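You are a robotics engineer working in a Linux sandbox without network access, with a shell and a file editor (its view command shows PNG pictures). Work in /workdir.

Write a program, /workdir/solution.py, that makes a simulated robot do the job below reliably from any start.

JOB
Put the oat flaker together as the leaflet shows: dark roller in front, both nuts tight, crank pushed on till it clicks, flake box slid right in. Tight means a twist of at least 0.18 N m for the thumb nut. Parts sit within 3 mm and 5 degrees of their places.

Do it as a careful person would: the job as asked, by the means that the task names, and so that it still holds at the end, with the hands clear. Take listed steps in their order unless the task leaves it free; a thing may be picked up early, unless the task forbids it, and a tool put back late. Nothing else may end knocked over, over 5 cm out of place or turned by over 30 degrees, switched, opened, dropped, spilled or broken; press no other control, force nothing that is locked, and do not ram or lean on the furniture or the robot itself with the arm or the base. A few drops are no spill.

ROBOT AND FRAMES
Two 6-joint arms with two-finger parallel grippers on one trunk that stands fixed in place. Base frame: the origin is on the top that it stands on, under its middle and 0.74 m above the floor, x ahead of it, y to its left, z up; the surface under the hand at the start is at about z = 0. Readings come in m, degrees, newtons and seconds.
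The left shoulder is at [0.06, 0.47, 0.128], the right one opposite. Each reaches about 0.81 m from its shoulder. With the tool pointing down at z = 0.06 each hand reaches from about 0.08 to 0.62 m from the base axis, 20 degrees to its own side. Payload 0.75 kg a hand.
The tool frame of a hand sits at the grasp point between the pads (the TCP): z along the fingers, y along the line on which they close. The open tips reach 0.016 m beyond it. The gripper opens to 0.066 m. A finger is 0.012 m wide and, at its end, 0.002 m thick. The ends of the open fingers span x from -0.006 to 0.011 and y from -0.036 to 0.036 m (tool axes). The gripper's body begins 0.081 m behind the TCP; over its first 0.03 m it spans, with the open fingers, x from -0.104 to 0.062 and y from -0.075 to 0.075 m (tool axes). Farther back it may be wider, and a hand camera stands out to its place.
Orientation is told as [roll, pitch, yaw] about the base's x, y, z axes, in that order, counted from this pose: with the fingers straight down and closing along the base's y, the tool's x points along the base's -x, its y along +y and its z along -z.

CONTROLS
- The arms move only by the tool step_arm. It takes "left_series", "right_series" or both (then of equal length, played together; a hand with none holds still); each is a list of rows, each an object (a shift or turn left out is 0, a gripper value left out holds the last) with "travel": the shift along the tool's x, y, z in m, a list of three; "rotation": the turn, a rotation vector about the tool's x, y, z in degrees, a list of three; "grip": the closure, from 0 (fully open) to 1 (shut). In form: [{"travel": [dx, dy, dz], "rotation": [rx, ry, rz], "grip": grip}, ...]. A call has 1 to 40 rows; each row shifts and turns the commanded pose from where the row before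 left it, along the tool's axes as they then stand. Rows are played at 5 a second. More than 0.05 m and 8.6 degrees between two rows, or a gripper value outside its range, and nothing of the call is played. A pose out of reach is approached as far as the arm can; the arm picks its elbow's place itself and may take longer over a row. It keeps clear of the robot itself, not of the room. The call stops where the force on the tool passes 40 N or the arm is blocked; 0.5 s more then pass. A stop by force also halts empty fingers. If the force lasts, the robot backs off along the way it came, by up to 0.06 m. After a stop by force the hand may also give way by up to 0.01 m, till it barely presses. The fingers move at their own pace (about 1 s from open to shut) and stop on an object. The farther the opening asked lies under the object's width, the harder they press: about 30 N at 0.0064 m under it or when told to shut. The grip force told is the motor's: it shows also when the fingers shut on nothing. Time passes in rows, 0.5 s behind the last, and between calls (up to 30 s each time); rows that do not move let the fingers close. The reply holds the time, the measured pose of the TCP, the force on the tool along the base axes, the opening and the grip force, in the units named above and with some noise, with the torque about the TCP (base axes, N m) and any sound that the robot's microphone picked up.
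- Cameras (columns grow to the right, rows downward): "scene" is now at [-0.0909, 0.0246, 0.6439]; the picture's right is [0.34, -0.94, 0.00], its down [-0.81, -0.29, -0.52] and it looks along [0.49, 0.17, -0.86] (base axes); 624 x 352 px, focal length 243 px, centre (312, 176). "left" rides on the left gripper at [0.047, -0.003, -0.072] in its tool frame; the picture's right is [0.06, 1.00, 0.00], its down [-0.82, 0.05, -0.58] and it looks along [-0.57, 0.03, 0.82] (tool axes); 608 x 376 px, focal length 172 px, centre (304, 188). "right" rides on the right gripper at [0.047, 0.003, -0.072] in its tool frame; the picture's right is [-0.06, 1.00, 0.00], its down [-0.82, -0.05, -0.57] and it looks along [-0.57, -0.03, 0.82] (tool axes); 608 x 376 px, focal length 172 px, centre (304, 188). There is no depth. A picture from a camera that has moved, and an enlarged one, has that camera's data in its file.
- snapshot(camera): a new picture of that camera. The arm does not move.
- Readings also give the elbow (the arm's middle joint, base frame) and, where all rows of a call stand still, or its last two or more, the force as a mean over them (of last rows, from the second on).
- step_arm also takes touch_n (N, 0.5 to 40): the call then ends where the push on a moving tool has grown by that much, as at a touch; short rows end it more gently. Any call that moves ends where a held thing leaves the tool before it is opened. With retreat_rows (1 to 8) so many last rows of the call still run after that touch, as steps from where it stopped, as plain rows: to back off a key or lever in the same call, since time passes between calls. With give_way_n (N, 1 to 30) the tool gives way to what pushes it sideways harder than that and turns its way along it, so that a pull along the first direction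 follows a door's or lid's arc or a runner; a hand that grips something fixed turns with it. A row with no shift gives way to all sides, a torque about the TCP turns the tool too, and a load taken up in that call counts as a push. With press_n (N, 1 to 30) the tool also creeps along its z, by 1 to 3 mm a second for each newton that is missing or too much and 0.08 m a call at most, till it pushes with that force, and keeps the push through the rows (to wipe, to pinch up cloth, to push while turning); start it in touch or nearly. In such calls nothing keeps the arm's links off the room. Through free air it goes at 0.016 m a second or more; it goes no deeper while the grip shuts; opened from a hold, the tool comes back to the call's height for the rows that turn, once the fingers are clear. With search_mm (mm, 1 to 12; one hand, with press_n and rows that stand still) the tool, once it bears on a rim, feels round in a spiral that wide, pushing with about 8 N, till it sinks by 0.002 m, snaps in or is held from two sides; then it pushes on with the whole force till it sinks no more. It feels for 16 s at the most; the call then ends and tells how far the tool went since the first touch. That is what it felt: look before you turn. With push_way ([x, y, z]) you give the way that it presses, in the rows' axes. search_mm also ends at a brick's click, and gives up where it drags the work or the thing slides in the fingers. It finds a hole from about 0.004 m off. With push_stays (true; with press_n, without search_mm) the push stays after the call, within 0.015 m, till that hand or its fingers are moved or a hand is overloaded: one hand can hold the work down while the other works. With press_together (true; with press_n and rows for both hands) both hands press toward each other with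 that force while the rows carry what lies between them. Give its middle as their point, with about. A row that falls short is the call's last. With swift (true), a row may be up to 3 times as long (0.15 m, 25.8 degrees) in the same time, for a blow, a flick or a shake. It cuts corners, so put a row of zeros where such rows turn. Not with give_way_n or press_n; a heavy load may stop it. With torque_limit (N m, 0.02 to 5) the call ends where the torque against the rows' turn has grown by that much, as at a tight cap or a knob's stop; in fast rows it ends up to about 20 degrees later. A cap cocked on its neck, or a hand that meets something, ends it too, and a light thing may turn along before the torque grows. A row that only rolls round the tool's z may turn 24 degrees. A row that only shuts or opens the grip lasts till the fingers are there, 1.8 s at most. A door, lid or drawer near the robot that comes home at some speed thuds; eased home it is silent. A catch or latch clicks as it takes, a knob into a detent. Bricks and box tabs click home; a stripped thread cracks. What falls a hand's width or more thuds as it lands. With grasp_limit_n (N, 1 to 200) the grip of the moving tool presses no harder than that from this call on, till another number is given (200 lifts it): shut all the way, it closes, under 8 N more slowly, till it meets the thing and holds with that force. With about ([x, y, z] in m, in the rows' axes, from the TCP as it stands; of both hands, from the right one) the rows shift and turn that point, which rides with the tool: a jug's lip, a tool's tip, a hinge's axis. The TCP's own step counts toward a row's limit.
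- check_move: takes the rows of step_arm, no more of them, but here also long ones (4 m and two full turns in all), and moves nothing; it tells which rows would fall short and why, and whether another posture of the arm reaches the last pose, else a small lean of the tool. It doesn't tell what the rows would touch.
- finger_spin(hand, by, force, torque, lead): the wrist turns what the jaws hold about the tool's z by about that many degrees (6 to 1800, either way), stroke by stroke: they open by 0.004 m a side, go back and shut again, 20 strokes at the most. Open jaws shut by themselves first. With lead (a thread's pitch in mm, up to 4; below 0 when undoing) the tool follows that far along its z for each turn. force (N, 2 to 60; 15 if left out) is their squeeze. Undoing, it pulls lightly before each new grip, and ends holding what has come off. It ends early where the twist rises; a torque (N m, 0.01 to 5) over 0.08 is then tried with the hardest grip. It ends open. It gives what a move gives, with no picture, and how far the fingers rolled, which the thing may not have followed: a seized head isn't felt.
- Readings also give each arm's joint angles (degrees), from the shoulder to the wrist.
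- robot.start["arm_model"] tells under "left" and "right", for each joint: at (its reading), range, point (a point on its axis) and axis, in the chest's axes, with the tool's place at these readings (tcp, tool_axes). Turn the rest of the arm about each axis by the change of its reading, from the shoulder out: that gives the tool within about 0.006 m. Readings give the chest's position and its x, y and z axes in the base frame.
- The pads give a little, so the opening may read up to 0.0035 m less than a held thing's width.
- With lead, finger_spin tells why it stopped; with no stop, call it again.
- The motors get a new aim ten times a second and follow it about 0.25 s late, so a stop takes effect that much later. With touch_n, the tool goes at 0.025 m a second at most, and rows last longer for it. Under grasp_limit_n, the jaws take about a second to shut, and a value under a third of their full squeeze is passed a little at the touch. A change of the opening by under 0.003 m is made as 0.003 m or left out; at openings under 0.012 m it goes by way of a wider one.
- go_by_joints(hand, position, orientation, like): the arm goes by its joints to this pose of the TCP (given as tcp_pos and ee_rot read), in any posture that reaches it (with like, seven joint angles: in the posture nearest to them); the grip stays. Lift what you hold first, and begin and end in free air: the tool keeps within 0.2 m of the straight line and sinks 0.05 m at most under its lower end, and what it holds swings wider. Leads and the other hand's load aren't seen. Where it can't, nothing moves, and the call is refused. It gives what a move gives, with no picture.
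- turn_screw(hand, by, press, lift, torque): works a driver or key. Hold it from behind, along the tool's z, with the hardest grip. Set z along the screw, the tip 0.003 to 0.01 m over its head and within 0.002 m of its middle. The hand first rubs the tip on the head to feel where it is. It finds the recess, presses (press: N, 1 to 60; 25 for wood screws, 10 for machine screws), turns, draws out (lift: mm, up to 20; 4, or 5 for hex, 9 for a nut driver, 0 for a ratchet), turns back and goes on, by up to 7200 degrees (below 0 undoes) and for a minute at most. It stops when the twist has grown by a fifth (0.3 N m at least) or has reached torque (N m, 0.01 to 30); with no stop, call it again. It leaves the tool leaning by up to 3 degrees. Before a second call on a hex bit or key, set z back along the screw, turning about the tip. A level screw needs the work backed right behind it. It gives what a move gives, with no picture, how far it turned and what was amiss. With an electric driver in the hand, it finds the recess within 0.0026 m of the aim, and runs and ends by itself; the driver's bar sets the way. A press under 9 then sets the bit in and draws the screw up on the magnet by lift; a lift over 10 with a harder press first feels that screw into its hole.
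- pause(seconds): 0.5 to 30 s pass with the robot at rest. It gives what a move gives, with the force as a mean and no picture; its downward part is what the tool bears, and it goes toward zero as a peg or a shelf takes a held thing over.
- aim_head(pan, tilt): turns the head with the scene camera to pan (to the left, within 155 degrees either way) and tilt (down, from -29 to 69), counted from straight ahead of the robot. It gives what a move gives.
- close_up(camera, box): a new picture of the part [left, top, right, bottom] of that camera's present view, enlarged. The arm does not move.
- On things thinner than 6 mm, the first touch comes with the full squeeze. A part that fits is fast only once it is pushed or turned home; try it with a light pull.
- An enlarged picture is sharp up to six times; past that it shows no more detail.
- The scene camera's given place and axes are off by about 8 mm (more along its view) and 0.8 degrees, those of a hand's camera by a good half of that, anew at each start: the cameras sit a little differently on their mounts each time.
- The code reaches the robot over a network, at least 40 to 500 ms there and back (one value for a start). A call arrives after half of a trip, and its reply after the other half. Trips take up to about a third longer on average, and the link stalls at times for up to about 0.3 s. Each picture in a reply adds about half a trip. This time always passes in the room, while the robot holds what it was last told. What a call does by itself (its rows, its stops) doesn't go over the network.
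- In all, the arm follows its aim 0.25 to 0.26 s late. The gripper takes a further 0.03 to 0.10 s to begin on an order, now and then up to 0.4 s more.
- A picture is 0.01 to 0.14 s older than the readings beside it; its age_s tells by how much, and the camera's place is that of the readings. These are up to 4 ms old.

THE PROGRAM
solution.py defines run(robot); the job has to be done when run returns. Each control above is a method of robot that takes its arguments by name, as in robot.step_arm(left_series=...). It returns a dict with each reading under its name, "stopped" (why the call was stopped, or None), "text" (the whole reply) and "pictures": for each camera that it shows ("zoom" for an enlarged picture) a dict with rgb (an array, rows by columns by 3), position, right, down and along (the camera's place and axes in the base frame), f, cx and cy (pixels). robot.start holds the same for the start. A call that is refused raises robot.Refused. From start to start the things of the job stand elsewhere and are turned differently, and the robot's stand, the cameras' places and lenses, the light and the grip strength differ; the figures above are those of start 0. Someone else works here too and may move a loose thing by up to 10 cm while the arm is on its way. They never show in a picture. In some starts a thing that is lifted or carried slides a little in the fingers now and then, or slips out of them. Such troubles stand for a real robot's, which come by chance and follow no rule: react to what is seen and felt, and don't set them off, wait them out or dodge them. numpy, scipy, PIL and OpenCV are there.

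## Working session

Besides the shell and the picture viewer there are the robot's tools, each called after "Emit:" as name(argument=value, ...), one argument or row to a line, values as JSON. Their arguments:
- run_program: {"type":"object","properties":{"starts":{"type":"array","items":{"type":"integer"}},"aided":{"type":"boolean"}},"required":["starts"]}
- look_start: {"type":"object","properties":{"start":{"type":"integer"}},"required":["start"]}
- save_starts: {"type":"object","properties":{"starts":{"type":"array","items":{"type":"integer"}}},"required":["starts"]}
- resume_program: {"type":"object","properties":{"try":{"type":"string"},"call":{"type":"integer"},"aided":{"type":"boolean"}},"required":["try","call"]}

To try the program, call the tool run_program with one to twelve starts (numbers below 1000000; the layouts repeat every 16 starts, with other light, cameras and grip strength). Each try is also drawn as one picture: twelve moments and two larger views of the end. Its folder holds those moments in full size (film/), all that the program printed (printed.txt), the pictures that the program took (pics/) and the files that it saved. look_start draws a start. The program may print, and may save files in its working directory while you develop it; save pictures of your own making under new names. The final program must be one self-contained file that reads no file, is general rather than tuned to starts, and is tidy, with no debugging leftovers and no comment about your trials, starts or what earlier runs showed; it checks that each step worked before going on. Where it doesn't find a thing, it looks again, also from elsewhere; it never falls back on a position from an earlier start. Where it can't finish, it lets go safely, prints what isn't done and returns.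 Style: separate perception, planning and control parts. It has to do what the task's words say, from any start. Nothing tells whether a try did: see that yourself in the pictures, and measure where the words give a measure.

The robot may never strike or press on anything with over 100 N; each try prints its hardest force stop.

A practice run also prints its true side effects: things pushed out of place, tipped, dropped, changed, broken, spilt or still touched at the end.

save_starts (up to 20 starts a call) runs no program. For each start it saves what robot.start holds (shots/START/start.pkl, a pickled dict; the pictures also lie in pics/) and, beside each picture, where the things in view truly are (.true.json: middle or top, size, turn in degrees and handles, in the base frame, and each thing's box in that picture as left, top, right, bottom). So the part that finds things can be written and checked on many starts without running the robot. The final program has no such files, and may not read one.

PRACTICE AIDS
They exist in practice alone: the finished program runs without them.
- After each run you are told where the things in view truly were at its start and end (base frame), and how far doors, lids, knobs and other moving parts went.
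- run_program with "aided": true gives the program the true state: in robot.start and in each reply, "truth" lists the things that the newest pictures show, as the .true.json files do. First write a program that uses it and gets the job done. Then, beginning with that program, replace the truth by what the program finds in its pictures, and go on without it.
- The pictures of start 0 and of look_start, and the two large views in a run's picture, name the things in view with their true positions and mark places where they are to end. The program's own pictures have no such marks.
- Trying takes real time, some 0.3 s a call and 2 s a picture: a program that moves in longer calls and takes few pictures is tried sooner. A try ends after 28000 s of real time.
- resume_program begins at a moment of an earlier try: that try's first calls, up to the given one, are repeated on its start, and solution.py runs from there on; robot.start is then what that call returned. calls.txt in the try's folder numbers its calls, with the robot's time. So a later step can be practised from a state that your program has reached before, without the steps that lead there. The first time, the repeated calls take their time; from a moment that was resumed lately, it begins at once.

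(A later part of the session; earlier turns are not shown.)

```bash
cd /workdir && cat src/90_job.py
```

```text
# ======================================================================================
# Control: the steps of the leaflet
# ======================================================================================

NUT_OPEN, WRIST_FRICTION = 32, 0.05
SEATED = {DARK_ROLLER: spread([4, 4, 7], 5), PALE_ROLLER: spread([4, 4, 7], 5), KEEPER: spread([4.5, 2.2, 7], 4),
          HOPPER: spread(3, 2)}
IN_CHANNEL = spread([4, 1.5, 0.3], [0.3, 0.3, 1])


class Job(Bench):

    def begin(self):
        """Take the arms out of the head's view and find all that it can see."""
        for arm in self.arms:
            arm.follow([arm.parking])
        self.robot.aim_head(pan=0, tilt=58)
        self.find_body()
        wide = self.picture(None)
        self.find_leaflet(wide)
        dark, pale = rollers = self.things["dark roller"], self.things["pale roller"]
        for thing in rollers:
            self.search(thing, None, wide)
        if dark.pose is not None and pale.pose is not None:
            middle = (dark.pose + pale.pose)[:3, 3] / 2
            self.things["roller rest"].pose = pose(middle * [1, 1, 0]) @ spin(Z, heading(pale.pose))
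        for thing in self.loose():
            if thing not in rollers:
                self.search(thing, None, wide)

    def measure(self, arm, goal):
        """The twist from the pose goal to the pose that the held thing is seen to have."""
        self.check_hold(arm, self.sight(arm))
        if arm.held.shape is HOPPER:
            self.oversee(arm)
        return gap(goal, arm.tool() @ arm.hold)

    def enter(self, plan, fitting, depth):
        """Line the held part up with its seat and start it in by depth mm."""
        arm, entry, runway = plan.arm, fitting.entry, fitting.runway

        def off(mm):
            return fitting.off(self.body.pose, plan.seat, entry + mm)

        def tool(mm, aside=0 * Z):
            return pose(aside) @ off(mm) @ inv(arm.hold)

        way = self.body.pose[:3, :3] @ fitting.way
        self.trying = (arm.held, arm, fitting.tools(self.body.pose, plan.seat, plan.grasp)[0])
        self.travel(arm, arm.posture(tool(runway + 2)))
        self.measure(arm, off(runway + 2))
        for attempt, aside in enumerate(probing(way, 10)):
            for _ in range(3):
                arm.glide(tool(runway, aside), tool(5, aside))
                error = self.measure(arm, pose(aside) @ off(5))
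                say("  hover", fmt(error))  # dev
                if norm(np.cross(error[:3], way)) < fitting.play * MM and norm(error[3:]) < 1.5 * DEG:
                    break
            arm.way_out = way
            if arm.held.shape is CRANK:
                arm.press(-way, 6)
            elif arm.held.shape is BOX:
                arm.straight(tool(-depth, aside), 0.008, free=False, touch_n=15)
            else:
                arm.glide(tool(14, aside), tool(-depth, aside), free=False)
            error = self.measure(arm, off(0))
            say("  peck", attempt, fmt(error), arm.wrench)  # dev
            if error[:3] @ way < -(0.8 if arm.held.shape is CRANK else 0.4) * depth * MM:
                return
        raise Trouble(f"the {arm.held.name} does not go in")

    def lower_in(self, thing, fitting):
        plan = self.fetch(thing, fitting)
        arm, body = plan.arm, self.body.pose

        def off(mm):
            return fitting.off(body, plan.seat, mm)

        self.enter(plan, fitting, 9 if thing.shape is HOPPER else 22)
        for _ in range(3):
            arm.glide(off(fitting.release + 14) @ inv(arm.hold), off(fitting.release - 2) @ inv(arm.hold), free=False)
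            error = self.measure(arm, off(fitting.release))
            say("  down", fmt(error), arm.wrench)  # dev
            if np.all(np.abs(error[:3]) < np.array([2, 1.3, 4]) * MM):
                break
        arm.release(plan.grasp.loose)
        thing.pose, thing.seated = off(0), True
        arm.withdraw(max(35, fitting.entry - fitting.release + 10))
        seen = self.examine(arm, thing, spread(2, 2))
        if np.any(np.abs(gap(inv(body) @ thing.pose, inv(body) @ seen)) > SEATED[thing.shape]):
            thing.pose, thing.seated = seen, False
            raise Trouble(f"the {thing.name} does not sit right")

    def screw_on(self, thing, fitting):
        if not thing.seated:
            thing.plan = self.fetch(thing, fitting)
            self.enter(thing.plan, fitting, 6)
            thing.plan.arm.rest_at(thing.plan.arm.tool())
            thing.plan.arm.release(NUT_OPEN)
            thing.pose, thing.seated = fitting.off(self.body.pose, thing.plan.seat, fitting.release), True
            dump(self, "s%d" % (20 + (thing.name[0] == "s")))  # dev
        else:
            self.travel(thing.plan.arm, thing.plan.arm.posture(backed(thing.pose @ thing.plan.grasp.tool, 30)), NUT_OPEN)
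        arm, grasp = thing.plan.arm, thing.plan.grasp
        half = fitting.stroke(grasp)
        self.tighten(arm, thing, grasp, half, self.run_down(arm, thing, grasp, half))
        arm.withdraw(45)

    def over_nut(self, arm, tool, angle):
        """The aim that keeps the fingers round the nut, with the tool turned by angle from the pose tool."""
        turn_now = rotvec(inv(tool) @ arm.tool())[2] / DEG
        error = arm.error(tool @ spin(Z, turn_now), apply(tool, np.array([PAD_X, 0, 10]) * MM))
        goal = arm.posture(tool @ spin(Z, angle))
        if norm(error[:2]) > 5 * MM or not -5 * MM < error[2] < 3.5 * MM:
            say("  regain", fmt(error))  # dev
            arm.grip(NUT_OPEN + 2)
            arm.glide(backed(tool, 25), backed(tool, 2))
            arm.rest_at(tool)
            return goal
        lead = np.clip(arm.aim - arm.q + 0.15 * (goal - arm.q), -PLAY - 0.2 * DEG, PLAY + 0.2 * DEG)
        return np.r_[(arm.q + lead)[:5], goal[5]]

    def stroke(self, arm, start, opening, degrees):
        """Open the fingers, go to the aim start, shut them to the opening and turn."""
        back, on = (arm.aim + start) / 2, [arm.rolled(start, part * degrees) for part in (0.5, 1, 1, 1)]
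        if arm.send([arm.aim, back, start, start, start] + on, [NUT_OPEN, None, None, None, opening]):
            arm.grip(NUT_OPEN + 2)
        say("   stroke", "%.2f" % arm.twist(), "w %.1f" % arm.opening, fmt(gap(self._t @ spin(Z, self._s), arm.tool())))  # dev

    def run_down(self, arm, thing, grasp, half):
        """Turn a nut in light strokes till it drags; gives the twist with which a free stroke ends."""
        heights, twists, widths = [], [], []
        for count in range(int(15 * 180 / half)):
            if count % (12 if not heights or heights[-1] > 1.8 else 4) == 0:
                arm.grip(NUT_OPEN)
                heights.append(self.nut_height(arm, thing))
                if heights[-1] < 0.05:
                    break
            tool = thing.pose @ grasp.tool
            self._t, self._s = tool, half  # dev
            self.stroke(arm, self.over_nut(arm, tool, -half), 21, 2 * half)
            twists.append(arm.twist())
            widths.append(arm.opening)
            if heights[-1] < 1.5 and (twists[-1] > np.median(twists) + 0.09 or arm.opening > np.median(widths) + 0.6):
                break
        else:
            raise Trouble(f"the {thing.name} does not run down")
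        return np.median(twists) if len(twists) > 5 else 0.1

    def tighten(self, arm, thing, grasp, half, idle):
        """Turn a nut with the hardest grip till it resists enough.

        The twist that is read holds the wrist's friction, and the push of leaning pads, which grows along a stroke."""
        tool, firm = thing.pose @ grasp.tool, 0
        for _ in range(20):
            self._t, self._s = tool, -half  # dev
            self.stroke(arm, self.over_nut(arm, tool, -half), 0, 0)
            peak = 0
            for _ in range(int(2 * half / 3.5)):
                arm.send([arm.rolled(arm.aim, 3.5)] * 3)
                part = rotvec(inv(tool) @ arm.tool())[2] / DEG / half
                peak = max(peak, arm.twist() - WRIST_FRICTION - max(0, idle - WRIST_FRICTION) * (part + abs(part) / 2))
                say("   firm %.2f w %.1f part %.2f peak %.2f" % (arm.twist(), arm.opening, part, peak))  # dev
                if peak > 0.3:
                    break
            arm.send([arm.aim] * 3, [NUT_OPEN])
            say("   opened %.2f" % arm.twist())  # dev
            peak -= max(0, arm.twist() - 2 * WRIST_FRICTION)
            firm += 3 if peak > 0.27 else peak > 0.2
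            if firm >= 3 and self.nut_height(arm, thing) < 1.2:
                return
        raise Trouble(f"the {thing.name} does not get tight")

    def put_crank_on(self, thing):
        fitting = crank_fitting()
        if not thing.seated:
            plan = self.fetch(thing, fitting)
            plan.arm.clicked = False
            self.enter(plan, fitting, 19)
            plan.arm.release(plan.grasp.loose)
            self.robot.pause(seconds=1.5)
            thing.pose, thing.seated = self.body.pose @ shift(-SLOT_X, -CRANK_SEAT, AXLE_Z) @ spin(Y, 90), True
            plan.arm.withdraw(45, self.body.pose[:3, :3] @ [0, -0.17, 0.98])
            dump(self, "s45")  # dev
        if not any(arm.clicked for arm in self.arms):
            self.snap_on(thing, crank_pushing())

    def snap_on(self, thing, fitting):
        """Push the crank with shut fingertips, harder and harder, till it clicks."""
        plan = Planner(self.arms, thing, fitting, self.body.pose, self.obstacles(thing)).pushing()
        arm, way = plan.arm, self.body.pose[:3, 1]

        def tool(mm):
            return fitting.off(self.body.pose, plan.seat, mm) @ plan.grasp.tool

        self.take_over(arm)
        self.travel(arm, arm.posture(tool(35)), 0)
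        self.sight(arm)
        hub = apply(self.body.pose @ plan.seat, [0, -0.028, 0])
        for _ in range(3):
            arm.glide(tool(28), tool(12))
            picture = self.sight(arm)
            error = arm.error(tool(12), hub)
            say("  at hub", fmt(error))  # dev
            if norm(np.cross(error[:3], way)) < 1.5 * MM:
                break
        keep(picture, [(CRANK, thing.pose)], [], again=True)  # dev
        arm.glide(tool(20), tool(-1), free=False)
        for force in range(3, 31, 3):
            aim = arm.pushing(arm.posture(tool(-1)), hub, force * way)
            stop = arm.send(between(arm.linkage, [arm.aim, aim], 0.004, DEG) + [aim] * 2)
            error = arm.error(tool(0), hub)
            say("  push", force, fmt(error), arm.wrench)  # dev
            if stop or arm.clicked or norm(np.cross(error[:3], way)) > 9 * MM:
                break
        keep(self.closer(arm, arm.picture(), hub, 0.03), [], [])  # dev
        arm.send(between(arm.linkage, [arm.aim, arm.posture(tool(0))], 0.006, DEG))
        arm.straight(tool(35))
        if not arm.clicked:
            raise Trouble("the crank has not clicked")

    def start_box(self, thing):
        """Put the box's nose into its channel, set it down, and move it on hand over hand."""
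        fitting = choose_box_fitting(self.arms, thing, self.body.pose, self.obstacles(thing))
        say("box fitting", CHANNEL - fitting.release, fitting.side)  # dev
        plan = self.fetch(thing, fitting)
        arm, body = plan.arm, self.body.pose
        self.enter(plan, fitting, 20)
        held, down = (place(body, plan.seat, fitting.release) for place in (fitting.off, fitting.lying))
        arm.straight(held @ inv(arm.hold), 0.01, free=False)
        error = self.measure(arm, held)
        say("  in", fmt(error), arm.wrench)  # dev
        if norm(error[:3]) > 8 * MM:
            raise Trouble("the flake box sticks in its channel")
        arm.glide(held @ inv(arm.hold), pose(-MM * Z) @ down @ inv(arm.hold), free=False)
        arm.release(FULL_OPENING)
        thing.pose, thing.seated = down, True
        for start, end in fitting.strokes(body, plan.seat, plan.grasp):
            self.sight(arm)
            arm.straight(start, 0.008)
            before = arm.tool()
            arm.grip(0)
            say("  regrip %.1f" % arm.opening, fmt(gap(start, arm.tool())), arm.wrench)  # dev
            arm.straight(end, 0.008, free=False, touch_n=20)
            say("  stroke", fmt(gap(end, arm.tool())), arm.wrench)  # dev
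            arm.release(FULL_OPENING)
            short = (gap(inv(body) @ thing.pose, BOX_SEAT)[0] - gap(before, arm.tool())[:3] @ body[:3, 0]) / MM
            thing.pose = fitting.lying(body, plan.seat, short)
        arm.withdraw(45)
        thing.pose = self.examine(arm, thing, IN_CHANNEL)

    def push_box(self, thing):
        """Push the box on with the fingertips; gives by how many mm it is still out."""
        body = self.body.pose
        fitting, plan = choose_box_push(self.arms, thing, body, self.obstacles(thing))
        arm, way = plan.arm, body[:3, 0]

        def tool(mm):
            return fitting.off(body, plan.seat, mm) @ plan.grasp.tool

        self.take_over(arm)
        say("PUSH", arm.side, "%.1f %.0f mm" % (plan.cost, fitting.entry))  # dev
        ready = tool(fitting.entry + 9)
        self.travel(arm, arm.posture(fitting.approach(ready)), plan.grasp.loose)
        self.sight(arm)
        arm.glide(fitting.approach(ready), ready)
        self.sight(arm)
        if not arm.straight(tool(-2), 0.008, free=False, touch_n=20) and np.allclose(plan.seat, BOX_SEAT):
            say("  pushed", fmt(arm.error(tool(0), tool(0)[:3, 3])), arm.wrench)  # dev
            arm.send([arm.pushing(arm.posture(tool(-2)), tool(0)[:3, 3], 4 * way)] * 4)
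        say("  pushed home", fmt(arm.error(tool(0), tool(0)[:3, 3])), arm.wrench)  # dev
        short = max(gap(arm.tool(), tool(0))[:3] @ way / MM, 0)
        thing.pose = fitting.off(body, plan.seat, short)
        arm.follow(arm.line(arm.tool(), tool(short + 9)) + [arm.posture(fitting.approach(tool(short + 9)))], 0.012)
        thing.pose = self.examine(arm, thing, IN_CHANNEL)
        return gap(inv(body) @ thing.pose, BOX_SEAT)[0] / MM

    def slide_box_in(self, thing):
        if not thing.seated:
            self.start_box(thing)
        if not any(self.push_box(thing) < 1 for _ in range(7)):
            raise Trouble("the flake box does not slide right in")

    def recover(self):
        """Get the hands empty and clear of things after a mishap."""
        for arm in self.arms:
            if arm.held:
                arm.withdraw(45, arm.way_out)
                self.put_down(arm, arm.held.pose, min(arm.opening + 16, FULL_OPENING))
            if arm.opening > arm.asked + 1.5:
                arm.release(min(arm.opening + 8, FULL_OPENING))
            if self.router(arm).room(arm.q) < 0.02:
                arm.withdraw(50)

    def insist(self, step):
        for left in range(4, -1, -1):
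            try:
                self.trying = None
                return step()
            except Trouble as trouble:
                say("TROUBLE", trouble)  # dev
                if not left:
                    raise
                if self.trying and not isinstance(trouble, Mishap):
                    self.trying[0].failures.append(self.trying[1:])
                self.recover()

    def steps(self):
        def part(name, make):
            return lambda: self.lower_in(self.things[name], make())

        def walls():
            taken = [(inv(self.body.pose) @ t.pose)[1, 3] for t in self.things.values() if t.seated and t.shape is KEEPER]
            return [y for y in (WALL_Y, -WALL_Y) if all(y * other < 0 for other in taken)]

        return [self.begin, part("dark roller", lambda: roller_fitting(-SLOT_X, 8, (0,))),
                part("pale roller", lambda: roller_fitting(SLOT_X, 19, (0, 180))),
                part("first keeper", lambda: keeper_fitting(walls())),
                part("second keeper", lambda: keeper_fitting(walls())),
                part("hopper", hopper_fitting),
                lambda: self.screw_on(self.things["first nut"], NutFitting(-STUD_X)),
                lambda: self.screw_on(self.things["second nut"], NutFitting(STUD_X)),
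                lambda: self.put_crank_on(self.things["crank"]),
                lambda: self.slide_box_in(self.things["flake box"])]
```

```bash
cd /workdir && cat src/80_bench.py x_dev.py
```

```text
# ======================================================================================
# Control: keeping track of what is where
# ======================================================================================

class Watch:
    """The cameras, and what they have told of the things and of the arms. A viewer is an arm, or None for the head."""

    def __init__(self, robot):
        self.robot = robot
        self.arms = [Arm(robot, side) for side in HANDS]
        self.things = make_things()
        self.body = self.things["body"]
        self.head_fix, self.wide, self.trying = np.eye(4), None, None

    def obstacles(self, *without):
        held = [arm.held for arm in self.arms]
        feet = [apply(arm.gauge.foot, arm.linkage.shoulder) - arm.linkage.shoulder for arm in self.arms]
        things = [thing for thing in self.things.values() if thing not in without and thing not in held]
        return [(STAND, pose(np.mean(feet, axis=0)))] + [(t.shape, t.pose) for t in things if t.pose is not None]

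    def screens(self, viewer, *without):
        """Everything that may hide something else from the viewer."""
        screens = [(shape, T, 5 * MM if shape is STAND else 0.5 * MM) for shape, T in self.obstacles(*without)]
        for arm in self.arms:
            screens.append((make_hand(round(arm.opening), arm is not viewer), arm.tool(), 1.5 * MM))
            if arm.held and arm.held not in without:
                screens.append((arm.held.shape, arm.tool() @ arm.hold, 2 * MM))
        return screens

    def picture(self, viewer, box=None):
        if viewer is not None:
            return viewer.picture(box)
        if box is None:
            picture = self.wide = Picture(self.robot.snapshot(camera="scene")["pictures"]["scene"])
        else:
            picture = Picture(self.robot.close_up(camera="scene", box=box)["pictures"]["zoom"], tint=self.wide.tint)
        picture.camera = self.head_fix @ picture.camera
        return picture

    def closer(self, viewer, wide, point, radius):
        """An enlarged picture of a ball round the point in the viewer's wide picture."""
        size = np.array([wide.width, wide.height])
        half = size * np.clip(radius / wide.pixel_size(point) / wide.height, 1 / 12, 1 / 2)
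        middle = np.clip(wide.project(point), half, size - half)
        return self.picture(viewer, [int(edge) for edge in np.r_[middle - half, middle + half]])

    # ---------------------------------------------------------------- finding things

    def find_body(self):
        """Find the body, and correct the head camera's pose by it."""
        wide, screens = self.picture(None), self.screens(None)
        seed = broadest_patch(wide, "wood", 0.07, 0.12, screens)
        picture = self.closer(None, wide, seed, 0.19)
        doubt = spread(25, 4) * [1, 1, 0.5, 0.25, 0.25, 1]
        fit = fit_standing(picture, BODY, seed, pose(seed * [1, 1, 0]), doubt, screens)
        if fit.support < 0.75:
            raise Trouble("the body is not to be seen")
        picture = self.closer(None, wide, apply(fit.pose, BODY.middle), 0.13)
        fit = fit_shape([picture], BODY, fit.pose, spread(5, 1), screens, (3, 2, 1.5, 1, 1))
        fix = levelling(wide.camera, fit.pose)
        self.head_fix, self.body.pose, self.body.seated = fix @ self.head_fix, fix @ fit.pose, True
        say("body", where(self.body.pose), "%.2f" % fit.support)  # dev

    def find_leaflet(self, wide):
        leaflet, screens = self.things["leaflet"], self.screens(None)
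        seed = broadest_patch(wide, "white", leaflet.mark[2], 0.25, screens)
        fit = fit_standing(wide, LEAFLET, seed, pose(seed - leaflet.mark), spread(20, 5) * FLAT, screens)
        say("leaflet", where(fit.pose), "%.2f" % fit.support)  # dev
        if fit.support > 0.4:
            leaflet.pose = fit.pose

    def rests(self, thing, place):
        """The ways in which the thing may lie at the place; a roller lies higher on its rest than on the table."""
        board = self.things["roller rest"].pose
        if not thing.rolls:
            return thing.rests
        above = board is None or REST.distance(apply(inv(board), [place * [1, 1, 0]]))[0] < 0
        return thing.rests[:1] if above else thing.rests[1:]

    def search(self, thing, viewer, wide):
        """Look for a loose thing in the viewer's wide picture; gives whether it was found."""
        screens, results = self.screens(viewer, thing), [(0, None)]
        for seed in seeds(wide, thing, screens):
            picture = self.closer(viewer, wide, seed, 0.75 * thing.reach())
            for rest in self.rests(thing, seed):
                results.append(recognise(picture, thing, rest, seed, screens))
                if results[-1][0] > CONVINCING + 0.3:
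                    break
            if max(score for score, _ in results) > CONVINCING + 0.1:
                break
        score, T = max(results, key=lambda result: result[0])
        say("search", thing.name, np.round([r[0] for r in results[1:]], 2), None if T is None else where(T))  # dev
        thing.pose = T if score > CONVINCING else None
        return thing.pose is not None

    def loose(self):
        """The things that should be lying on the table."""
        held = [arm.held for arm in self.arms]
        return [thing for thing in self.things.values() if not (thing.seated or thing.fixture or thing in held)]

    def refresh(self):
        """Look with the head for whatever is no longer where it was."""
        wide, gone = self.picture(None), []
        for thing in self.loose():
            if thing.pose is not None and not still_there(wide, thing, self.screens(None, thing)):
                say("gone", thing.name)  # dev
                gone.append((thing, thing.pose))
                thing.pose = None
        for thing, before in gone:
            if not self.search(thing, None, wide):
                thing.pose = before

    # ---------------------------------------------------------------- measuring

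    def sight(self, arm):
        """Take a picture with the hand's camera and set the arm's gauge by the body and the hopper on it."""
        picture, hopper = arm.picture(), self.things["hopper"]
        for anchor, play in [(self.body, spread(0.05, 0.02))] + [(hopper, spread(0.5, 0.2))] * hopper.seated:
            shape, T, screens = anchor.shape, anchor.pose, self.screens(arm, anchor)
            doubt = arm.gauge.doubt(arm.q, T[:3, 3])
            fit = track(picture, shape, T, doubt, screens)
            if fit.support < 0.8 and fit.count > 100 and np.trace(doubt[3:, 3:]) > DEG ** 2:
                fit = catch(picture, shape, T, screens)
            good = fit.support > 0.75 and fit.count > 40
            say("  sight", anchor.name, fmt(carry(T[:3, 3], arm.tool()[:3, 3]) @ gap(fit.pose, T)), "%.2f %d" % (fit.support, fit.count), "" if good else "BAD", level=1)  # dev
            if good:
                arm.gauge.learn(arm.q, T[:3, 3], gap(fit.pose, T), fit.covariance() + np.diag(play ** 2))
                picture.camera = arm.tool() @ arm.mount
            keep(picture, [(shape, T)], screens, again=True)  # dev
        return picture

    def oversee(self, arm):
        """Set the arm's gauge by where the head camera sees the thing that it holds."""
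        shape, T, screens = arm.held.shape, arm.tool() @ arm.hold, self.screens(None, arm.held)
        picture = self.closer(None, self.wide, apply(T, shape.middle), shape.radius)
        fit = track(picture, shape, T, arm.gauge.doubt(arm.q, T[:3, 3]), screens)
        say("  oversee", fmt(gap(T, fit.pose)), "%.2f %d" % (fit.support, fit.count))  # dev
        keep(picture, [(shape, fit.pose), (BODY, self.body.pose)], screens + [(shape, fit.pose, 0)])  # dev
        if fit.support > 0.7 and fit.count > 100:
            arm.gauge.learn(arm.q, T[:3, 3], gap(T, fit.pose), fit.covariance())

    def fits(self, arm, picture, thing, guess, doubts):
        """Fits of a thing in the hand's picture, one for each covariance in doubts; a nut takes an enlarged picture."""
        screens = self.screens(arm, thing)
        fits = [track(picture, thing.shape, guess, doubt, screens) for doubt in doubts]
        if thing.shape is NUT:
            start = max(fits, key=lambda fit: fit.support).pose
            picture = self.closer(arm, picture, apply(start, NUT.middle), 1.4 * NUT.radius)
            fits = [track_nut(picture, guess, doubt, screens, start) for doubt in doubts]
        keep(picture, [(thing.shape, max(fits, key=lambda fit: fit.support).pose)], screens, again=True)  # dev
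        return fits

    def spot(self, arm, thing):
        """Set a lying thing's pose by the hand's picture of it."""
        picture, screens, place = arm.picture(), self.screens(arm, thing), thing.pose[:3, 3]
        play = np.diag((ON_TABLE + spread([0, 0, 2], 0) * thing.rolls) ** 2)
        fit, = self.fits(arm, picture, thing, thing.pose, [arm.gauge.doubt(arm.q, place) + play / 4])
        score = fit.support * colour_match(picture, thing.shape, fit.pose, screens)[0]
        say("  spot", thing.name, fmt(gap(thing.pose, fit.pose)), "%.2f %.2f %d" % (score, fit.support, fit.count), level=1)  # dev
        if score < CONVINCING:
            thing.lose(place)
            raise Mishap(f"the {thing.name} is no longer where it was")
        before = arm.tool()
        arm.gauge.learn(arm.q, place, gap(fit.pose, thing.pose), fit.covariance() + play)
        thing.pose = arm.tool() @ inv(before) @ fit.pose

    def check_hold(self, arm, picture):
        """Set where the held thing sits in the fingers: close to where it was taken, unless it has plainly slid."""
        thing, tool = arm.held, arm.tool()
        taken = tool @ arm.taken
        rate = carry(tool[:3, 3], taken[:3, 3]) @ turned(tool)
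        doubts = [rate @ np.diag((size * [1, 0.4, 1, 0.6, 1, 0.6]) ** 2) @ rate.T for size in (spread(1, 1), spread(3, 3))]
        fit, slid = self.fits(arm, picture, thing, taken, doubts)
        say("  hold", thing.name, *["%s %.2f" % (fmt(np.linalg.solve(rate, gap(taken, f.pose))), f.support) for f in (fit, slid)], "%d w %.1f" % (fit.count, arm.opening), level=1)  # dev
        if slid.support > fit.support + 0.08:
            fit = slid
        if fit.support < 0.4:
            raise Trouble(f"the {thing.name} is not where it was in the fingers")
        arm.hold = inv(tool) @ fit.pose
        if np.any(np.abs(np.linalg.solve(rate, gap(taken, fit.pose))) > spread(1.5, 2)):
            arm.taken = arm.hold

    def examine(self, arm, thing, doubt):
        """The pose in which a part on the body is seen, near the one that it should have."""
        picture, screens = self.sight(arm), self.screens(arm, thing)
        fit, = self.fits(arm, picture, thing, thing.pose, [np.diag(doubt ** 2)])
        agreement, share = colour_match(picture, thing.shape, fit.pose, screens)
        say("examine", thing.name, fmt(gap(thing.pose, fit.pose)), "%.2f %d col %.2f %.2f" % (fit.support, fit.count, agreement, share))  # dev
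        if fit.support < 0.45 or agreement < 0.2:
            thing.lose(thing.pose[:3, 3])
            raise Trouble(f"the {thing.name} is not where it was put")
        return fit.pose

    def nut_height(self, arm, thing):
        """How many mm a nut on its stud is above its seat."""
        doubt = np.diag((spread(0.3, 0.7) * [1, 1, 10, 1, 1, 1]) ** 2)
        fit, = self.fits(arm, self.sight(arm), thing, thing.pose, [doubt])
        error = gap(thing.pose, fit.pose)
        say("  nut", fmt(error), "%.2f %d" % (fit.support, fit.count), "h %.2f" % ((inv(self.body.pose) @ fit.pose)[2, 3] / MM - NUT_SEAT))  # dev
        if fit.support < 0.4 or norm(error[:2]) > 3 * MM:
            thing.lose(thing.pose[:3, 3])
            raise Trouble(f"the {thing.name} is not on its stud")
        thing.pose = pose(error[2] * Z) @ thing.pose
        return (inv(self.body.pose) @ thing.pose)[2, 3] / MM - NUT_SEAT


# ======================================================================================
# Control: moving the arms and the things about
# ======================================================================================

class Bench(Watch):

    def router(self, arm, opening=0, without=()):
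        others = [hand_at(other.tool(), other.opening) for other in self.arms if other is not arm]
        return Router(arm.gauge, max(arm.opening, opening), arm.load(), self.obstacles(*without) + others)

    def travel(self, arm, goal, opening=None, without=()):
        """Take the arm through the air to the posture goal."""
        if arm.follow(self.router(arm, opening or 0, without).way(arm.q, goal)[1:], opening=opening):
            raise Trouble(f"the {arm.side} arm was stopped on its way")

    def park(self, arm):
        if norm(arm.q - arm.parking) > 8 * DEG:
            self.travel(arm, arm.parking)

    def take_over(self, arm):
        """Make room for this arm, and let its gauge learn it from a few views of the body if it has not yet."""
        for other in self.arms:
            if other is not arm:
                self.park(other)
        if not arm.calibrated:
            for view in ((0, 35, 200), (-60, 10, 150), (60, 10, 150)):
                if self.face(arm, apply(self.body.pose, [0, 0, 0.11]), *view):
                    self.sight(arm)
            arm.calibrated = True

    def face(self, arm, point, yaw, lean, distance):
        """Point the hand at the point, leaning more where it has to; gives whether it could."""
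        away, router = arm.linkage.shoulder - point, self.router(arm, FULL_OPENING)
        for more in range(0, 50, 5):
            frame = pose(point) @ spin(Z, np.arctan2(away[1], away[0]) / DEG) @ spin(Y, lean + more)
            q = arm.gauge.joints(frame @ spin(Z, yaw) @ spin(X, 180) @ shift(z=-distance))
            if q is not None and arm.linkage.slack(q) > 3 and router.room(q) > 0.035:
                self.travel(arm, q, FULL_OPENING)
                return True
        return False

    def nearest_arm(self, point):
        return min(self.arms, key=lambda arm: norm(point - arm.linkage.shoulder))

    def locate(self, thing):
        """Find a thing with the head, or else with the hands, first near where it was last and behind the body."""
        for arm in self.arms:
            self.park(arm)
        if self.search(thing, None, self.picture(None)):
            return
        hidden = [apply(self.body.pose, [0.17, y, 0]) for y in (0.07, -0.07)]
        grid = [np.array([x, y, 0]) for x in (0.14, 0.36, 0.55) for y in (0.14, -0.14, 0.38, -0.38)]
        for point in thing.clues + hidden + grid:
            arm = self.nearest_arm(point)
            self.take_over(arm)
            if self.face(arm, point, 0, 0, 230):
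                wide = self.sight(arm)
                for other in self.loose():
                    if other.pose is None:
                        self.search(other, arm, wide)
                if thing.pose is not None:
                    return
        raise Trouble(f"the {thing.name} is nowhere to be seen")

    def pick(self, thing, plan):
        """Take the thing as planned and lift it."""
        arm, grasp = plan.arm, plan.grasp
        thing.pose = thing.pose @ plan.twin

        def target():
            return thing.pose @ plan.tilt @ grasp.tool

        self.trying = (thing, arm, target())
        self.travel(arm, arm.posture(backed(target(), 55)), grasp.wide)
        self.spot(arm, thing)
        arm.glide(backed(target(), 55), backed(target(), 30))
        self.spot(arm, thing)
        tolerance = spread([1.2, 1.2, 1.8], [2, 2, 1.2])
        for patience in (1, 1.3, 1.8, 2.5):
            arm.glide(backed(target(), 30), target())
            self.spot(arm, thing)
            error = arm.error(target(), apply(target(), np.array([PAD_X, 0, 10]) * MM))
            say("  at grasp", fmt(error), level=1)  # dev
            if np.all(np.abs(error) < tolerance * patience):
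                break
        else:
            raise Trouble(f"the fingers do not get round the {thing.name}")
        planned = inv(grasp.tool)
        hold = inv(arm.tool()) @ target() @ planned
        arm.grip(0)
        say("  closed %.1f of %.1f" % (arm.opening, grasp.width))  # dev
        if not -5 < arm.opening - grasp.width < 3:
            arm.grip(grasp.wide)
            raise Trouble(f"the fingers missed the {thing.name}")
        arm.held = thing
        arm.hold = arm.taken = nudge(planned, gap(planned, hold) * [1, 0, 1, 0, 1, 0])
        arm.withdraw(45, Z)
        self.check_hold(arm, arm.picture())

    def put_down(self, arm, spot, opening):
        """Set the held thing down at the pose spot."""
        thing = arm.held
        self.trying = (thing, arm, spot @ inv(arm.hold))
        self.travel(arm, arm.posture(pose(0.035 * Z) @ spot @ inv(arm.hold)))
        self.check_hold(arm, self.sight(arm))
        arm.glide(*(pose(height * Z) @ spot @ inv(arm.hold) for height in (0.035, -0.003)), free=False)
        say("  put down", fmt(gap(spot, arm.tool() @ arm.hold)), arm.wrench)  # dev
        thing.pose = nudge(spot, gap(spot, arm.tool() @ arm.hold) * [1, 1, 0, 0, 0, 1])
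        arm.release(opening)
        arm.withdraw(55)
        self.spot(arm, thing)

    def fetch(self, thing, fitting):
        """Get the thing into the hand that is to put it in."""
        self.refresh()
        if thing.pose is None:
            self.locate(thing)
        for _ in range(3):
            plan = Planner(self.arms, thing, fitting, self.body.pose, self.obstacles(thing)).plan()
            say("PLAN", thing.name, plan.arm.side, "%.1f" % plan.cost, "direct" if plan.spot is None else where(plan.spot))  # dev
            self.take_over(plan.arm)
            self.pick(thing, plan)
            if plan.spot is None:
                return plan
            self.put_down(plan.arm, plan.spot, plan.grasp.wide)
        raise Trouble(f"the {thing.name} cannot be brought into the right hand")


import pickle, os, time, traceback
np.set_printoptions(precision=2,suppress=True,linewidth=200)
_log=[]; _n=[0,0.0]; _last=[None]
def fmt(tw): return '[%5.1f %5.1f %5.1f |%5.2f %5.2f %5.2f]'%tuple(np.r_[tw[:3]/MM,tw[3:]/DEG])
def where(T): return '(%.0f %.0f %.0f %.0f°)'%(*(T[:3,3]/MM),heading(T))
def say(*a,level=0):
    s='%d %3.0f '%tuple(_n)+' '.join(map(str,a)); open('log.txt','a').write(s+'\n')
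def keep(pic,items,screens,again=False):
    if not again or _last[0] is None or _last[0][0] is not pic: _last[0]=(pic,cv2.resize(pic.rgb[:,:,::-1].astype(np.uint8),None,fx=2,fy=2,interpolation=cv2.INTER_CUBIC))
    im=_last[0][1]
    for sh,T in items:
        idx=visible_edges(pic,sh,T,screens,most=700)
        for u,v in (pic.project(apply(T,sh.points[idx]))+0.5)*2-0.5: cv2.circle(im,(int(round(u*16)),int(round(v*16))),11,(255,0,0) if sh is BODY else (0,0,255),-1,cv2.LINE_AA,4)
    cv2.imwrite('k%03d.jpg'%_n[0],im)
    pickle.dump(dict(rgb=pic.rgb.astype(np.uint8),camera=pic.camera,f=pic.f,cx=pic.cx+.5,cy=pic.cy+.5,tint=pic.tint,items=[(_name(s),T) for s,T in items],screens=[(_name(s),T,m) for s,T,m in screens]),open('k%03d%s.pkl'%(_n[0],'b'*again),'wb'))
def _name(s):
    for k,v in globals().items():
        if v is s: return k
    return round(s.pieces[0].corners[4:,1].min()*2000-.3)
class Proxy:
    def __init__(s,robot,start): s._r=robot; s.start=start; s.Refused=robot.Refused
    def __getattr__(s,name):
        def f(**k):
            r=getattr(s._r,name)(**k); _n[0]+=1
            if 'time_s' in r: _n[1]=r['time_s']
            extra=[l for l in r['text'].split('\n') if not l.startswith(('stops so far','time_s','left_','right_','chest','head pan','left joints','right joints'))] if name not in('snapshot','close_up') else [l for l in r['text'].split('\n') if any(w in l for w in('sound','heard','click','thud','micro'))]
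            if extra: say('   !!',name,' / '.join(extra))
            return r
        return f
def dump(job,name):
    st=dict(start=job.robot.start,n=list(_n),job={k:v for k,v in job.__dict__.items() if k not in('robot','arms','things','body','wide','trying')},
        things={n:{k:v for k,v in t.__dict__.items() if k in('pose','seated','clues')}|({'plan':(job.arms.index(t.plan.arm),t.plan.grasp.__dict__,t.plan.twin,t.plan.seat)} if getattr(t,'plan',None) else {}) for n,t in job.things.items()},
        arms=[({k:v for k,v in a.__dict__.items() if k not in('robot','linkage','gauge','held')},a.gauge.state,a.gauge.covariance,a.held and a.held.name) for a in job.arms])
    pickle.dump(st,open(name+'.state','wb')); say('CHECKPOINT',name,'call',_n[0])
def restore(robot,path):
    st=pickle.load(open(path,'rb')); job=Job(Proxy(robot,st['start'])); job.__dict__.update(st['job']); _n[:]=st['n']
    for n,d in st['things'].items(): job.things[n].__dict__.update(d)
    for a,(d,x,P,h) in zip(job.arms,st['arms']): a.__dict__.update(d); a.gauge._set(x); a.gauge.covariance=P; a.held=h and job.things[h]
    for t in job.things.values():
        if getattr(t,'plan',None):
            a,g,tw,se=t.plan; G=Grasp(g['tool'],g['width'],g['cost']); t.plan=Plan(0,job.arms[a],G,(tw,np.eye(4)),se)
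    for a in job.arms:
        a.clicked=getattr(a,'clicked',False)
        if a.held and getattr(a,'taken',None) is None: a.taken=a.hold
    if path.endswith('038_start4/s8.state'): job.things['flake box'].pose=job.things['flake box'].pose@shift(75)
    job.picture(None)
    return job
def run(robot):
    if RESUME: job=restore(robot,'/workdir/runs/%s/s%d.state'%RESUME)
    else: job=Job(Proxy(robot,dict(robot.start)))
    try:
        for i,step in enumerate(job.steps()):
            if RESUME and i<={20:5,21:6,40:7,41:7,42:7,43:7,44:7,45:7}.get(RESUME[1],RESUME[1]) or i>LAST: continue
            job.insist(step); dump(job,'s%d'%i)
        if 'extra' in globals(): extra(job)
    except Exception: 
        say(traceback.format_exc()); print(traceback.format_exc()[-150:])
```

```bash
cd /workdir && cat src/60_grasps.py
```

```text
# ======================================================================================
# Planning: which hand takes a part, and how
# ======================================================================================

RELAY_COST = 4


def leaning_grasps(contact, closing, width, depth, leans, cost=0.0, approach=-Z):
    """Grasps round the contact point, which lies depth beyond the TCP, that lean about the closing axis."""
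    grasps = []
    for axis, lean in itertools.product((closing, -closing), leans):
        axes = np.c_[np.cross(axis, approach), axis, approach]
        tool = pose(np.array(contact) * MM, axes) @ spin(Y, lean) @ shift(-PAD_X, 0, -depth)
        grasps.append(Grasp(tool, width, cost + abs(lean) / 15))
    return grasps


def tilts_about(height):
    return [(0.8 * abs(angle), shift(z=height) @ spin(X, angle) @ shift(z=-height)) for angle in (10, -10, 18, -18)]


class Grasp:
    """The tool's pose in the part's frame, and the part's width between the fingers.

    A grasp that is not final only serves to move the part on the table."""

    def __init__(self, tool, width, cost):
        self.tool, self.width, self.cost, self.final = tool, width, cost, True
        self.wide = min(width + 22, FULL_OPENING)
        self.loose = min(width + 8, FULL_OPENING)


class Fitting:
    """How a part goes in. Seats are poses in the body's frame; twins are turns that leave the part as it looks.

    The part comes from the direction way, is lined up over runway mm, first meets the body entry mm off its seat,
    where it has play mm to either side, and is let go at release mm. Tilts are turns that the closing fingers may
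    give it, where it lies too far off for a square grasp."""

    def __init__(self, grasps, twins, seats, entry, release, play, way=Z, tilts=()):
        self.grasps, self.twins, self.seats, self.tilts = grasps, twins, seats, list(tilts)
        self.entry, self.release, self.play, self.way, self.runway = entry, release, play, way, 22

    def off(self, body, seat, mm):
        """The part's pose in the room, mm short of the seat."""
        return body @ pose(self.way * mm * MM) @ seat

    def tools(self, body, seat, grasp):
        """The poses that the tool goes through at the seat."""
        return [self.off(body, seat, mm) @ grasp.tool for mm in (self.release, self.entry, self.entry + self.runway + 2)]


class NutFitting(Fitting):
    """A nut is set on its stud and then turned by the last joint alone, in strokes to either side."""

    def __init__(self, x):
        turns = [(0, spin(Z, angle)) for angle in range(0, 360, 15)]
        leans = range(-36, 37, 4)
        grasps = leaning_grasps((0, 0, 9), Y, 24.5, 10.5, leans)[:len(leans)]
        for grasp in grasps:
            grasp.cost = 4 * grasp.cost + 10 * max(0, grasp.cost - 1.6)
        seats = [(0, shift(x, 0, NUT_SEAT) @ T) for _, T in turns]
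        super().__init__(grasps, turns, seats, STUD_TOP - NUT_SEAT, 6, 0.7)

    @staticmethod
    def stroke(grasp):
        """Degrees to either side; a leaning tool tilts the pads on the nut as it turns."""
        return float(np.clip(6.5 / max(norm(grasp.tool[:2, 2]), 0.01), 14, 23))

    def tools(self, body, seat, grasp):
        lowest_tool = self.off(body, seat, 0) @ grasp.tool
        return super().tools(body, seat, grasp) + [lowest_tool @ spin(Z, side * self.stroke(grasp)) for side in (1, -1)]


class BoxFitting(Fitting):
    """The box is started into its channel by depth mm. Where the robot's mast is in the way, its tail is swung to one
    side (+1 or -1) at first. Until it is set down, it is held over the mast's foot. The hand then takes hold farther
    back and moves it on, twice."""

    LIFT, STROKE = 24, 29

    def __init__(self, grasps, depth, side):
        super().__init__(grasps, [(0, np.eye(4))], [(0, BOX_SEAT)], CHANNEL + 5 * abs(side), CHANNEL - depth, 1.2, -X,
                         tilts_about(34))
        self.side, self.runway = side, 14

    def lying(self, body, seat, mm):
        depth = CHANNEL - mm
        yaw = self.side * np.interp(depth, (-25, 0, 20, 60), (18, 11, 6, 0))
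        pivot = shift(-max(depth, 0) / 2)
        return super().off(body, seat, mm) @ pivot @ spin(Z, yaw) @ inv(pivot)

    def off(self, body, seat, mm):
        return pose(self.LIFT * MM * Z) @ self.lying(body, seat, mm)

    def places(self, body, seat):
        way = np.linspace(self.release, self.entry + self.runway, 5)
        return [self.lying(body, seat, self.release)] + [self.off(body, seat, mm) for mm in way]

    def strokes(self, body, seat, grasp):
        """The tool's poses at the start and at the end of each stroke."""
        return [[self.lying(body, seat, self.release - self.STROKE * done) @ shift(-self.STROKE * count) @ grasp.tool
                 for done in (count - 1, count)] for count in (1, 2)]

    def tools(self, body, seat, grasp):
        return [T @ grasp.tool for T in self.places(body, seat)] + sum(self.strokes(body, seat, grasp), [])


def box_fittings():
    """Ways to start the box, each with its cost."""
    grasps = [grasp for x in (-78, -84)
              for grasp in leaning_grasps((x, 0, 30), Y, 58, 10, range(-32, 33, 4), (-78 - x) / 10)]
    return [((50 - depth) / 10 + abs(side), BoxFitting(grasps, depth, side))
            for depth in (50, 40, 30, 22) for side in (0, 1, -1)]


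@functools.lru_cache(maxsize=None)
def box_touches():
    """Ways in which the fingers can bear on the box's front, one on each side of the knob."""
    grasps, tips = [], make_fingertips(36).points
    for aside, down, roll in itertools.product((0, -12, 12), range(30, 91, 5), (0, 180)):
        tool = shift(z=16) @ spin(Z, aside) @ spin(Y, 90 + down) @ spin(Z, roll) @ shift(-PAD_X, 0, -FINGER_TIP)
        points = apply(tool, tips) / MM
        ahead = points[points[:, 2] < 43.5, 0].max()
        grasps.append(Grasp(shift(-150 - ahead) @ tool, 28, abs(aside) / 5 + abs(down - 50) / 25))
    return grasps


class Pushing(Fitting):
    """The fingers come up to a part that lies at the pose start in the body's frame, and follow it to its seat."""

    def __init__(self, grasps, start, seat):
        super().__init__(grasps, [], [(0, seat)], (seat - start)[0, 3] / MM, 0, 0, -X)
        self.start = start

    def off(self, body, seat, mm):
        part = np.clip(mm / max(self.entry, 1), 0, 1)
        return body @ pose(self.way * (mm - part * self.entry) * MM) @ nudge(seat, gap(seat, self.start) * part)

    def tools(self, body, seat, grasp):
        tools = [self.off(body, seat, mm) @ grasp.tool for mm in np.linspace(-3, self.entry + 10, 4)]
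        return tools + [self.approach(tools[-1])]

    @staticmethod
    def approach(tool):
        return pose(0.02 * Z) @ tool @ shift(z=-15)


def roller_fitting(x, release, ends):
    rolls = [(abs(angle) / 10, spin(Z, end) @ spin(Y, angle)) for angle in (0, -15, 15, -30, 30) for end in ends]
    grasps = leaning_grasps((0, 0, 0), X, 36, 8, range(-20, 21, 5))
    return Fitting(grasps, rolls, [(cost, shift(x, 0, AXLE_Z) @ roll) for cost, roll in rolls[:3 * len(ends)]],
                   WALL_TOP - AXLE_Z + 18, release, 1.2)


def keeper_fitting(walls):
    halves = [(0, np.eye(4)), (0, spin(Z, 180))]
    grasps = leaning_grasps((0, 0, 43), Y, 16, 10, range(-40, 41, 10))
    grasps += leaning_grasps((0, 0, 42), X, 60, 11, range(-60, 61, 15), cost=3)
    seats = [(0, shift(0, y, WALL_TOP - 37) @ half) for y in walls for _, half in halves]
    return Fitting(grasps, halves, seats, 37, 0, 1.2)


def hopper_fitting():
    halves = [(0, np.eye(4)), (0, spin(Z, 180))]
    return Fitting(leaning_grasps((0, 0, 42), Y, 56, 9, range(-30, 31, 10)), halves,
                   [(0, shift(z=BLOCK_TOP) @ half) for _, half in halves], STUD_TOP - BLOCK_TOP, 0, 0.8,
                   tilts=tilts_about(46))


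def crank_fitting():
    """The hand's camera sees best how the hub is tilted from behind it."""
    grasps = []
    for side in (Z, -Z):
        for grasp in leaning_grasps((0, -6.5, 0), X, 19.6, 10, range(-35, 36, 5), approach=side):
            grasp.cost += 8 * (grasp.tool[1, 0] > 0)
            grasps.append(grasp)
        for grasp in leaning_grasps((62, -44, 0), X, 20.2, 10, range(-30, 31, 15), cost=4, approach=side):
            grasp.final = False
            grasps.append(grasp)
    seats = [(abs(roll) / 10, shift(-SLOT_X, -CRANK_SEAT, AXLE_Z) @ spin(Y, half + roll))
             for half in (0, 180) for roll in (0, -20, 20)]
    return Fitting(grasps, [(0, np.eye(4))], seats, SHAFT_END - CRANK_SEAT, 0, 0.7, -Y)


def crank_pushing():
    """Shut fingertips on the back of the crank's hub."""
    grasps = leaning_grasps((0, -28, 0), X, 0, FINGER_TIP, range(-40, 41, 10), approach=Y)
    for grasp in grasps:
        grasp.tool = grasp.tool @ shift(x=-4.5 * np.sign(grasp.tool[1, 0]))
        grasp.cost = abs(grasp.tool[2, 2] + 0.45) * 5 + (grasp.tool[2, 0] < 0)
    seats = [(abs(roll) / 10, shift(-SLOT_X, -CRANK_SEAT, AXLE_Z) @ spin(Y, roll)) for roll in (0, -20, 20)]
    return Fitting(grasps, [(0, np.eye(4))], seats, SHAFT_END - CRANK_SEAT, -3, 0.7, -Y)


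def probing(way, count):
    """Offsets across the direction way at which to try a part: none at first, then on a widening spiral."""
    across = np.linalg.svd(way[None])[2][1:]
    return [0.6 * MM * np.sqrt(max(0, i - 1)) * np.array([np.cos(2.4 * i), np.sin(2.4 * i)]) @ across for i in range(count)]


def backed(tool, mm):
    """The tool drawn back from a grasp: as nearly upwards as the fingers allow."""
    closing = tool[:3, 1]
    return pose(unit(Z - closing * closing[2]) * mm * MM) @ tool


class Plan:
    """Take the part with this arm and grasp, as its twin and with the tilt; bring it to the seat or else to a spot."""

    def __init__(self, cost, arm, grasp, turns=(None, None), seat=None, spot=None):
        self.cost, self.arm, self.grasp, self.seat, self.spot = cost, arm, grasp, seat, spot
        self.twin, self.tilt = turns


class Planner:
    """Weighs the ways of bringing one part to its seat."""

    def __init__(self, arms, thing, fitting, body, obstacles):
        self.arms, self.thing, self.fitting, self.body, self.obstacles = arms, thing, fitting, body, obstacles

    def strain(self, arm, tools):
        """A cost for working near the limits of the arm."""
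        postures = [arm.gauge.joints(tool) for tool in tools]
        if any(q is None for q in postures):
            return np.inf
        slack = min(arm.linkage.slack(q) for q in postures)
        return np.inf if slack < 0.5 else max(0, 6 - slack) / 2

    def crowding(self, arm, tools, opening):
        """A cost for working close to other things, or to where the robot, by its own readings, lets no hand go."""
        hands, postures = [hand_at(tool, opening) for tool in tools], [arm.gauge.joints(tool) for tool in tools]
        least = min(room(hands, self.obstacles), arm_room(arm.gauge, postures[0], self.obstacles),
                    room([hand_at(arm.linkage.forward(q), opening) for q in postures], [(KEEP_OUT, np.eye(4))]) + 3 * MM)
        if least < -2 * MM or lowest(hands) < -MM:
            return np.inf
        return max(0, 12 - least / MM) / 3 + 2 * max(0, 3 - least / MM)

    def misgiving(self, arm, tool):
        """A cost for doing again what has failed with this part."""
        unlike = [norm(gap(tool, other) / spread(40, 15)) for failed, other in self.thing.failures if failed is arm]
        return 5 * np.exp(-np.square(unlike)).sum()

    def cheapest(self, arm, options, opening):
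        """(cost, key) of the best of the options, which are (cost, key, the tool's poses)."""
        options = sorted(((cost + self.strain(arm, tools) + self.misgiving(arm, tools[0]), index, key, tools)
                          for index, (cost, key, tools) in enumerate(options)), key=lambda option: option[:2])
        best = (np.inf, None)
        for cost, _, key, tools in options:
            if cost >= best[0]:
                break
            best = min(best, (cost + self.crowding(arm, tools, opening), key), key=lambda option: option[0])
        return best

    def taking(self, arm, grasp, T, tilts=()):
        """(cost, (twin, tilt)) for taking the part from the pose T, or for putting it there."""
        options = []
        for (cost, twin), (more, tilt) in itertools.product(self.fitting.twins, [(0, np.eye(4)), *tilts]):
            tool = T @ twin @ tilt @ grasp.tool
            if tool[2, 2] < -0.4 and abs(tool[2, 1]) < 0.55:
                options.append((cost + more, (twin, tilt), [tool, backed(tool, 25), backed(tool, 55)]))
        cost, turns = self.cheapest(arm, options, grasp.wide)
        return cost, turns or (None, None)

    def seating(self, arm, grasp):
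        """(cost, seat) for putting the part in."""
        options = [(cost, seat, self.fitting.tools(self.body, seat, grasp)) for cost, seat in self.fitting.seats
                   if grasp.final and (seat @ grasp.tool)[2, 2] < 0]
        return self.cheapest(arm, options, grasp.loose)

    def best_seating(self, bound=np.inf):
        """The best plan, if any costs less than bound, for a hand that need not take the part from anywhere."""
        best = Plan(bound, None, None)
        for grasp, arm in itertools.product(sorted(self.fitting.grasps, key=lambda grasp: grasp.cost), self.arms):
            if grasp.cost < best.cost:
                cost, seat = self.seating(arm, grasp)
                best = min(best, Plan(grasp.cost + cost, arm, grasp, seat=seat), key=lambda plan: plan.cost)
        return best if best.arm else None

    def pushing(self):
        plan = self.best_seating()
        if plan is None:
            raise Trouble(f"no hand can push the {self.thing.name}")
        return plan

    def plan(self):
        takings, seatings, plans = [], [], []
        grasps = [grasp for grasp in self.fitting.grasps
                  if room([hand_at(grasp.tool, grasp.wide)], [(self.thing.shape, np.eye(4))]) > MM]
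        for arm, grasp in itertools.product(self.arms, grasps):
            take, turns = self.taking(arm, grasp, self.thing.pose, self.fitting.tilts)
            put, seat = self.seating(arm, grasp)
            takings.append(Plan(grasp.cost / 4 + take, arm, grasp, turns))
            seatings.append(Plan(grasp.cost + put, arm, grasp, turns, seat))
            plans.append(Plan(grasp.cost + take + put, arm, grasp, turns, seat))
        takings, seatings, plans = ([plan for plan in sorted(group, key=lambda plan: plan.cost) if plan.cost < np.inf]
                                    for group in (takings, seatings, plans))
        if not takings or not seatings:
            raise Trouble(f"no hand can {'put in' if takings else 'take'} the {self.thing.name}")
        if not plans or plans[0].cost > seatings[0].cost + RELAY_COST + 2:
            plans = sorted(plans[:1] + self.relays(takings[:16], seatings[:10]), key=lambda plan: plan.cost)
        if not plans:
            raise Trouble(f"there is no room to pass the {self.thing.name} on")
        return plans[0]

    def spots(self, arms):
        """Poses for the part on free parts of the table, those first that the arms reach best."""
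        places = np.array([(x, y, 0) for x in np.arange(0.08, 0.55, 0.025) for y in np.arange(-0.4, 0.41, 0.025)])
        far = np.max([np.abs(np.linalg.norm(places - arm.linkage.shoulder, axis=1) - 0.38) for arm in arms], axis=0)
        rest = self.thing.rests[0] @ pose(-self.thing.shape.middle * [1, 1, 0])
        for place in places[np.argsort(far)]:
            for yaw in np.arange(0, self.thing.period, 30):
                T = pose(place) @ spin(Z, yaw) @ lying(self.thing.shape, rest)
                if room([(self.thing.shape, T)], self.obstacles) > 0.02:
                    yield T

    def relays(self, takings, seatings):
        """Plans that set the part down where the hand that is to put it in can take it well."""
        found, best = [], np.inf
        for tried, T in enumerate(self.spots([takings[0].arm, seatings[0].arm])):
            onward = np.inf
            for plan in seatings:
                if plan.cost < min(onward, best - takings[0].cost - RELAY_COST):
                    onward = min(onward, plan.cost + self.taking(plan.arm, plan.grasp, T)[0])
            for plan in takings:
                if onward + plan.cost + RELAY_COST < best:
                    cost, (twin, _) = self.taking(plan.arm, plan.grasp, T)
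                    cost += onward + plan.cost + RELAY_COST
                    if cost < best:
                        best, found = cost, [Plan(cost, plan.arm, plan.grasp, (plan.twin, plan.tilt), spot=T @ twin)]
            if best < seatings[0].cost + takings[0].cost + RELAY_COST + 0.5 + tried / 15 or tried > 400:
                break
        return found


def choose_box_fitting(arms, thing, body, obstacles):
    """The way to start the box that leaves it and the hand the most room."""
    best, least = None, np.inf
    for cost, fitting in box_fittings():
        places = [(BOX, T) for T in fitting.places(body, fitting.seats[0][1])]
        clear = room(places, [obstacle for obstacle in obstacles if obstacle[0] is not BODY]) / MM
        cost += max(0, 18 - clear) / 3 + 2 * max(0, 5 - clear)
        plan = Planner(arms, thing, fitting, body, obstacles).best_seating(least - cost)
        if plan:
            best, least = fitting, cost + plan.cost
    if best is None:
        raise Trouble("there is no room to start the box")
    return best


def choose_box_push(arms, thing, body, obstacles):
    """(fitting, plan) for pushing the box home, or only part of the way if no one posture of the hand does well."""
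    start, best, least = inv(body) @ thing.pose, None, np.inf
    for cost, part in ((0, 1), (3, 0.7), (4, 0.5), (6, 0.25)):
        fitting = Pushing(box_touches(), start, nudge(start, gap(start, BOX_SEAT) * part))
        plan = Planner(arms, thing, fitting, body, obstacles).best_seating(least - cost)
        if plan and (part == 1 or fitting.entry > 15):
            best, least = (fitting, plan), cost + plan.cost
    if best is None:
        raise Trouble("no hand can push the box")
    return best
```

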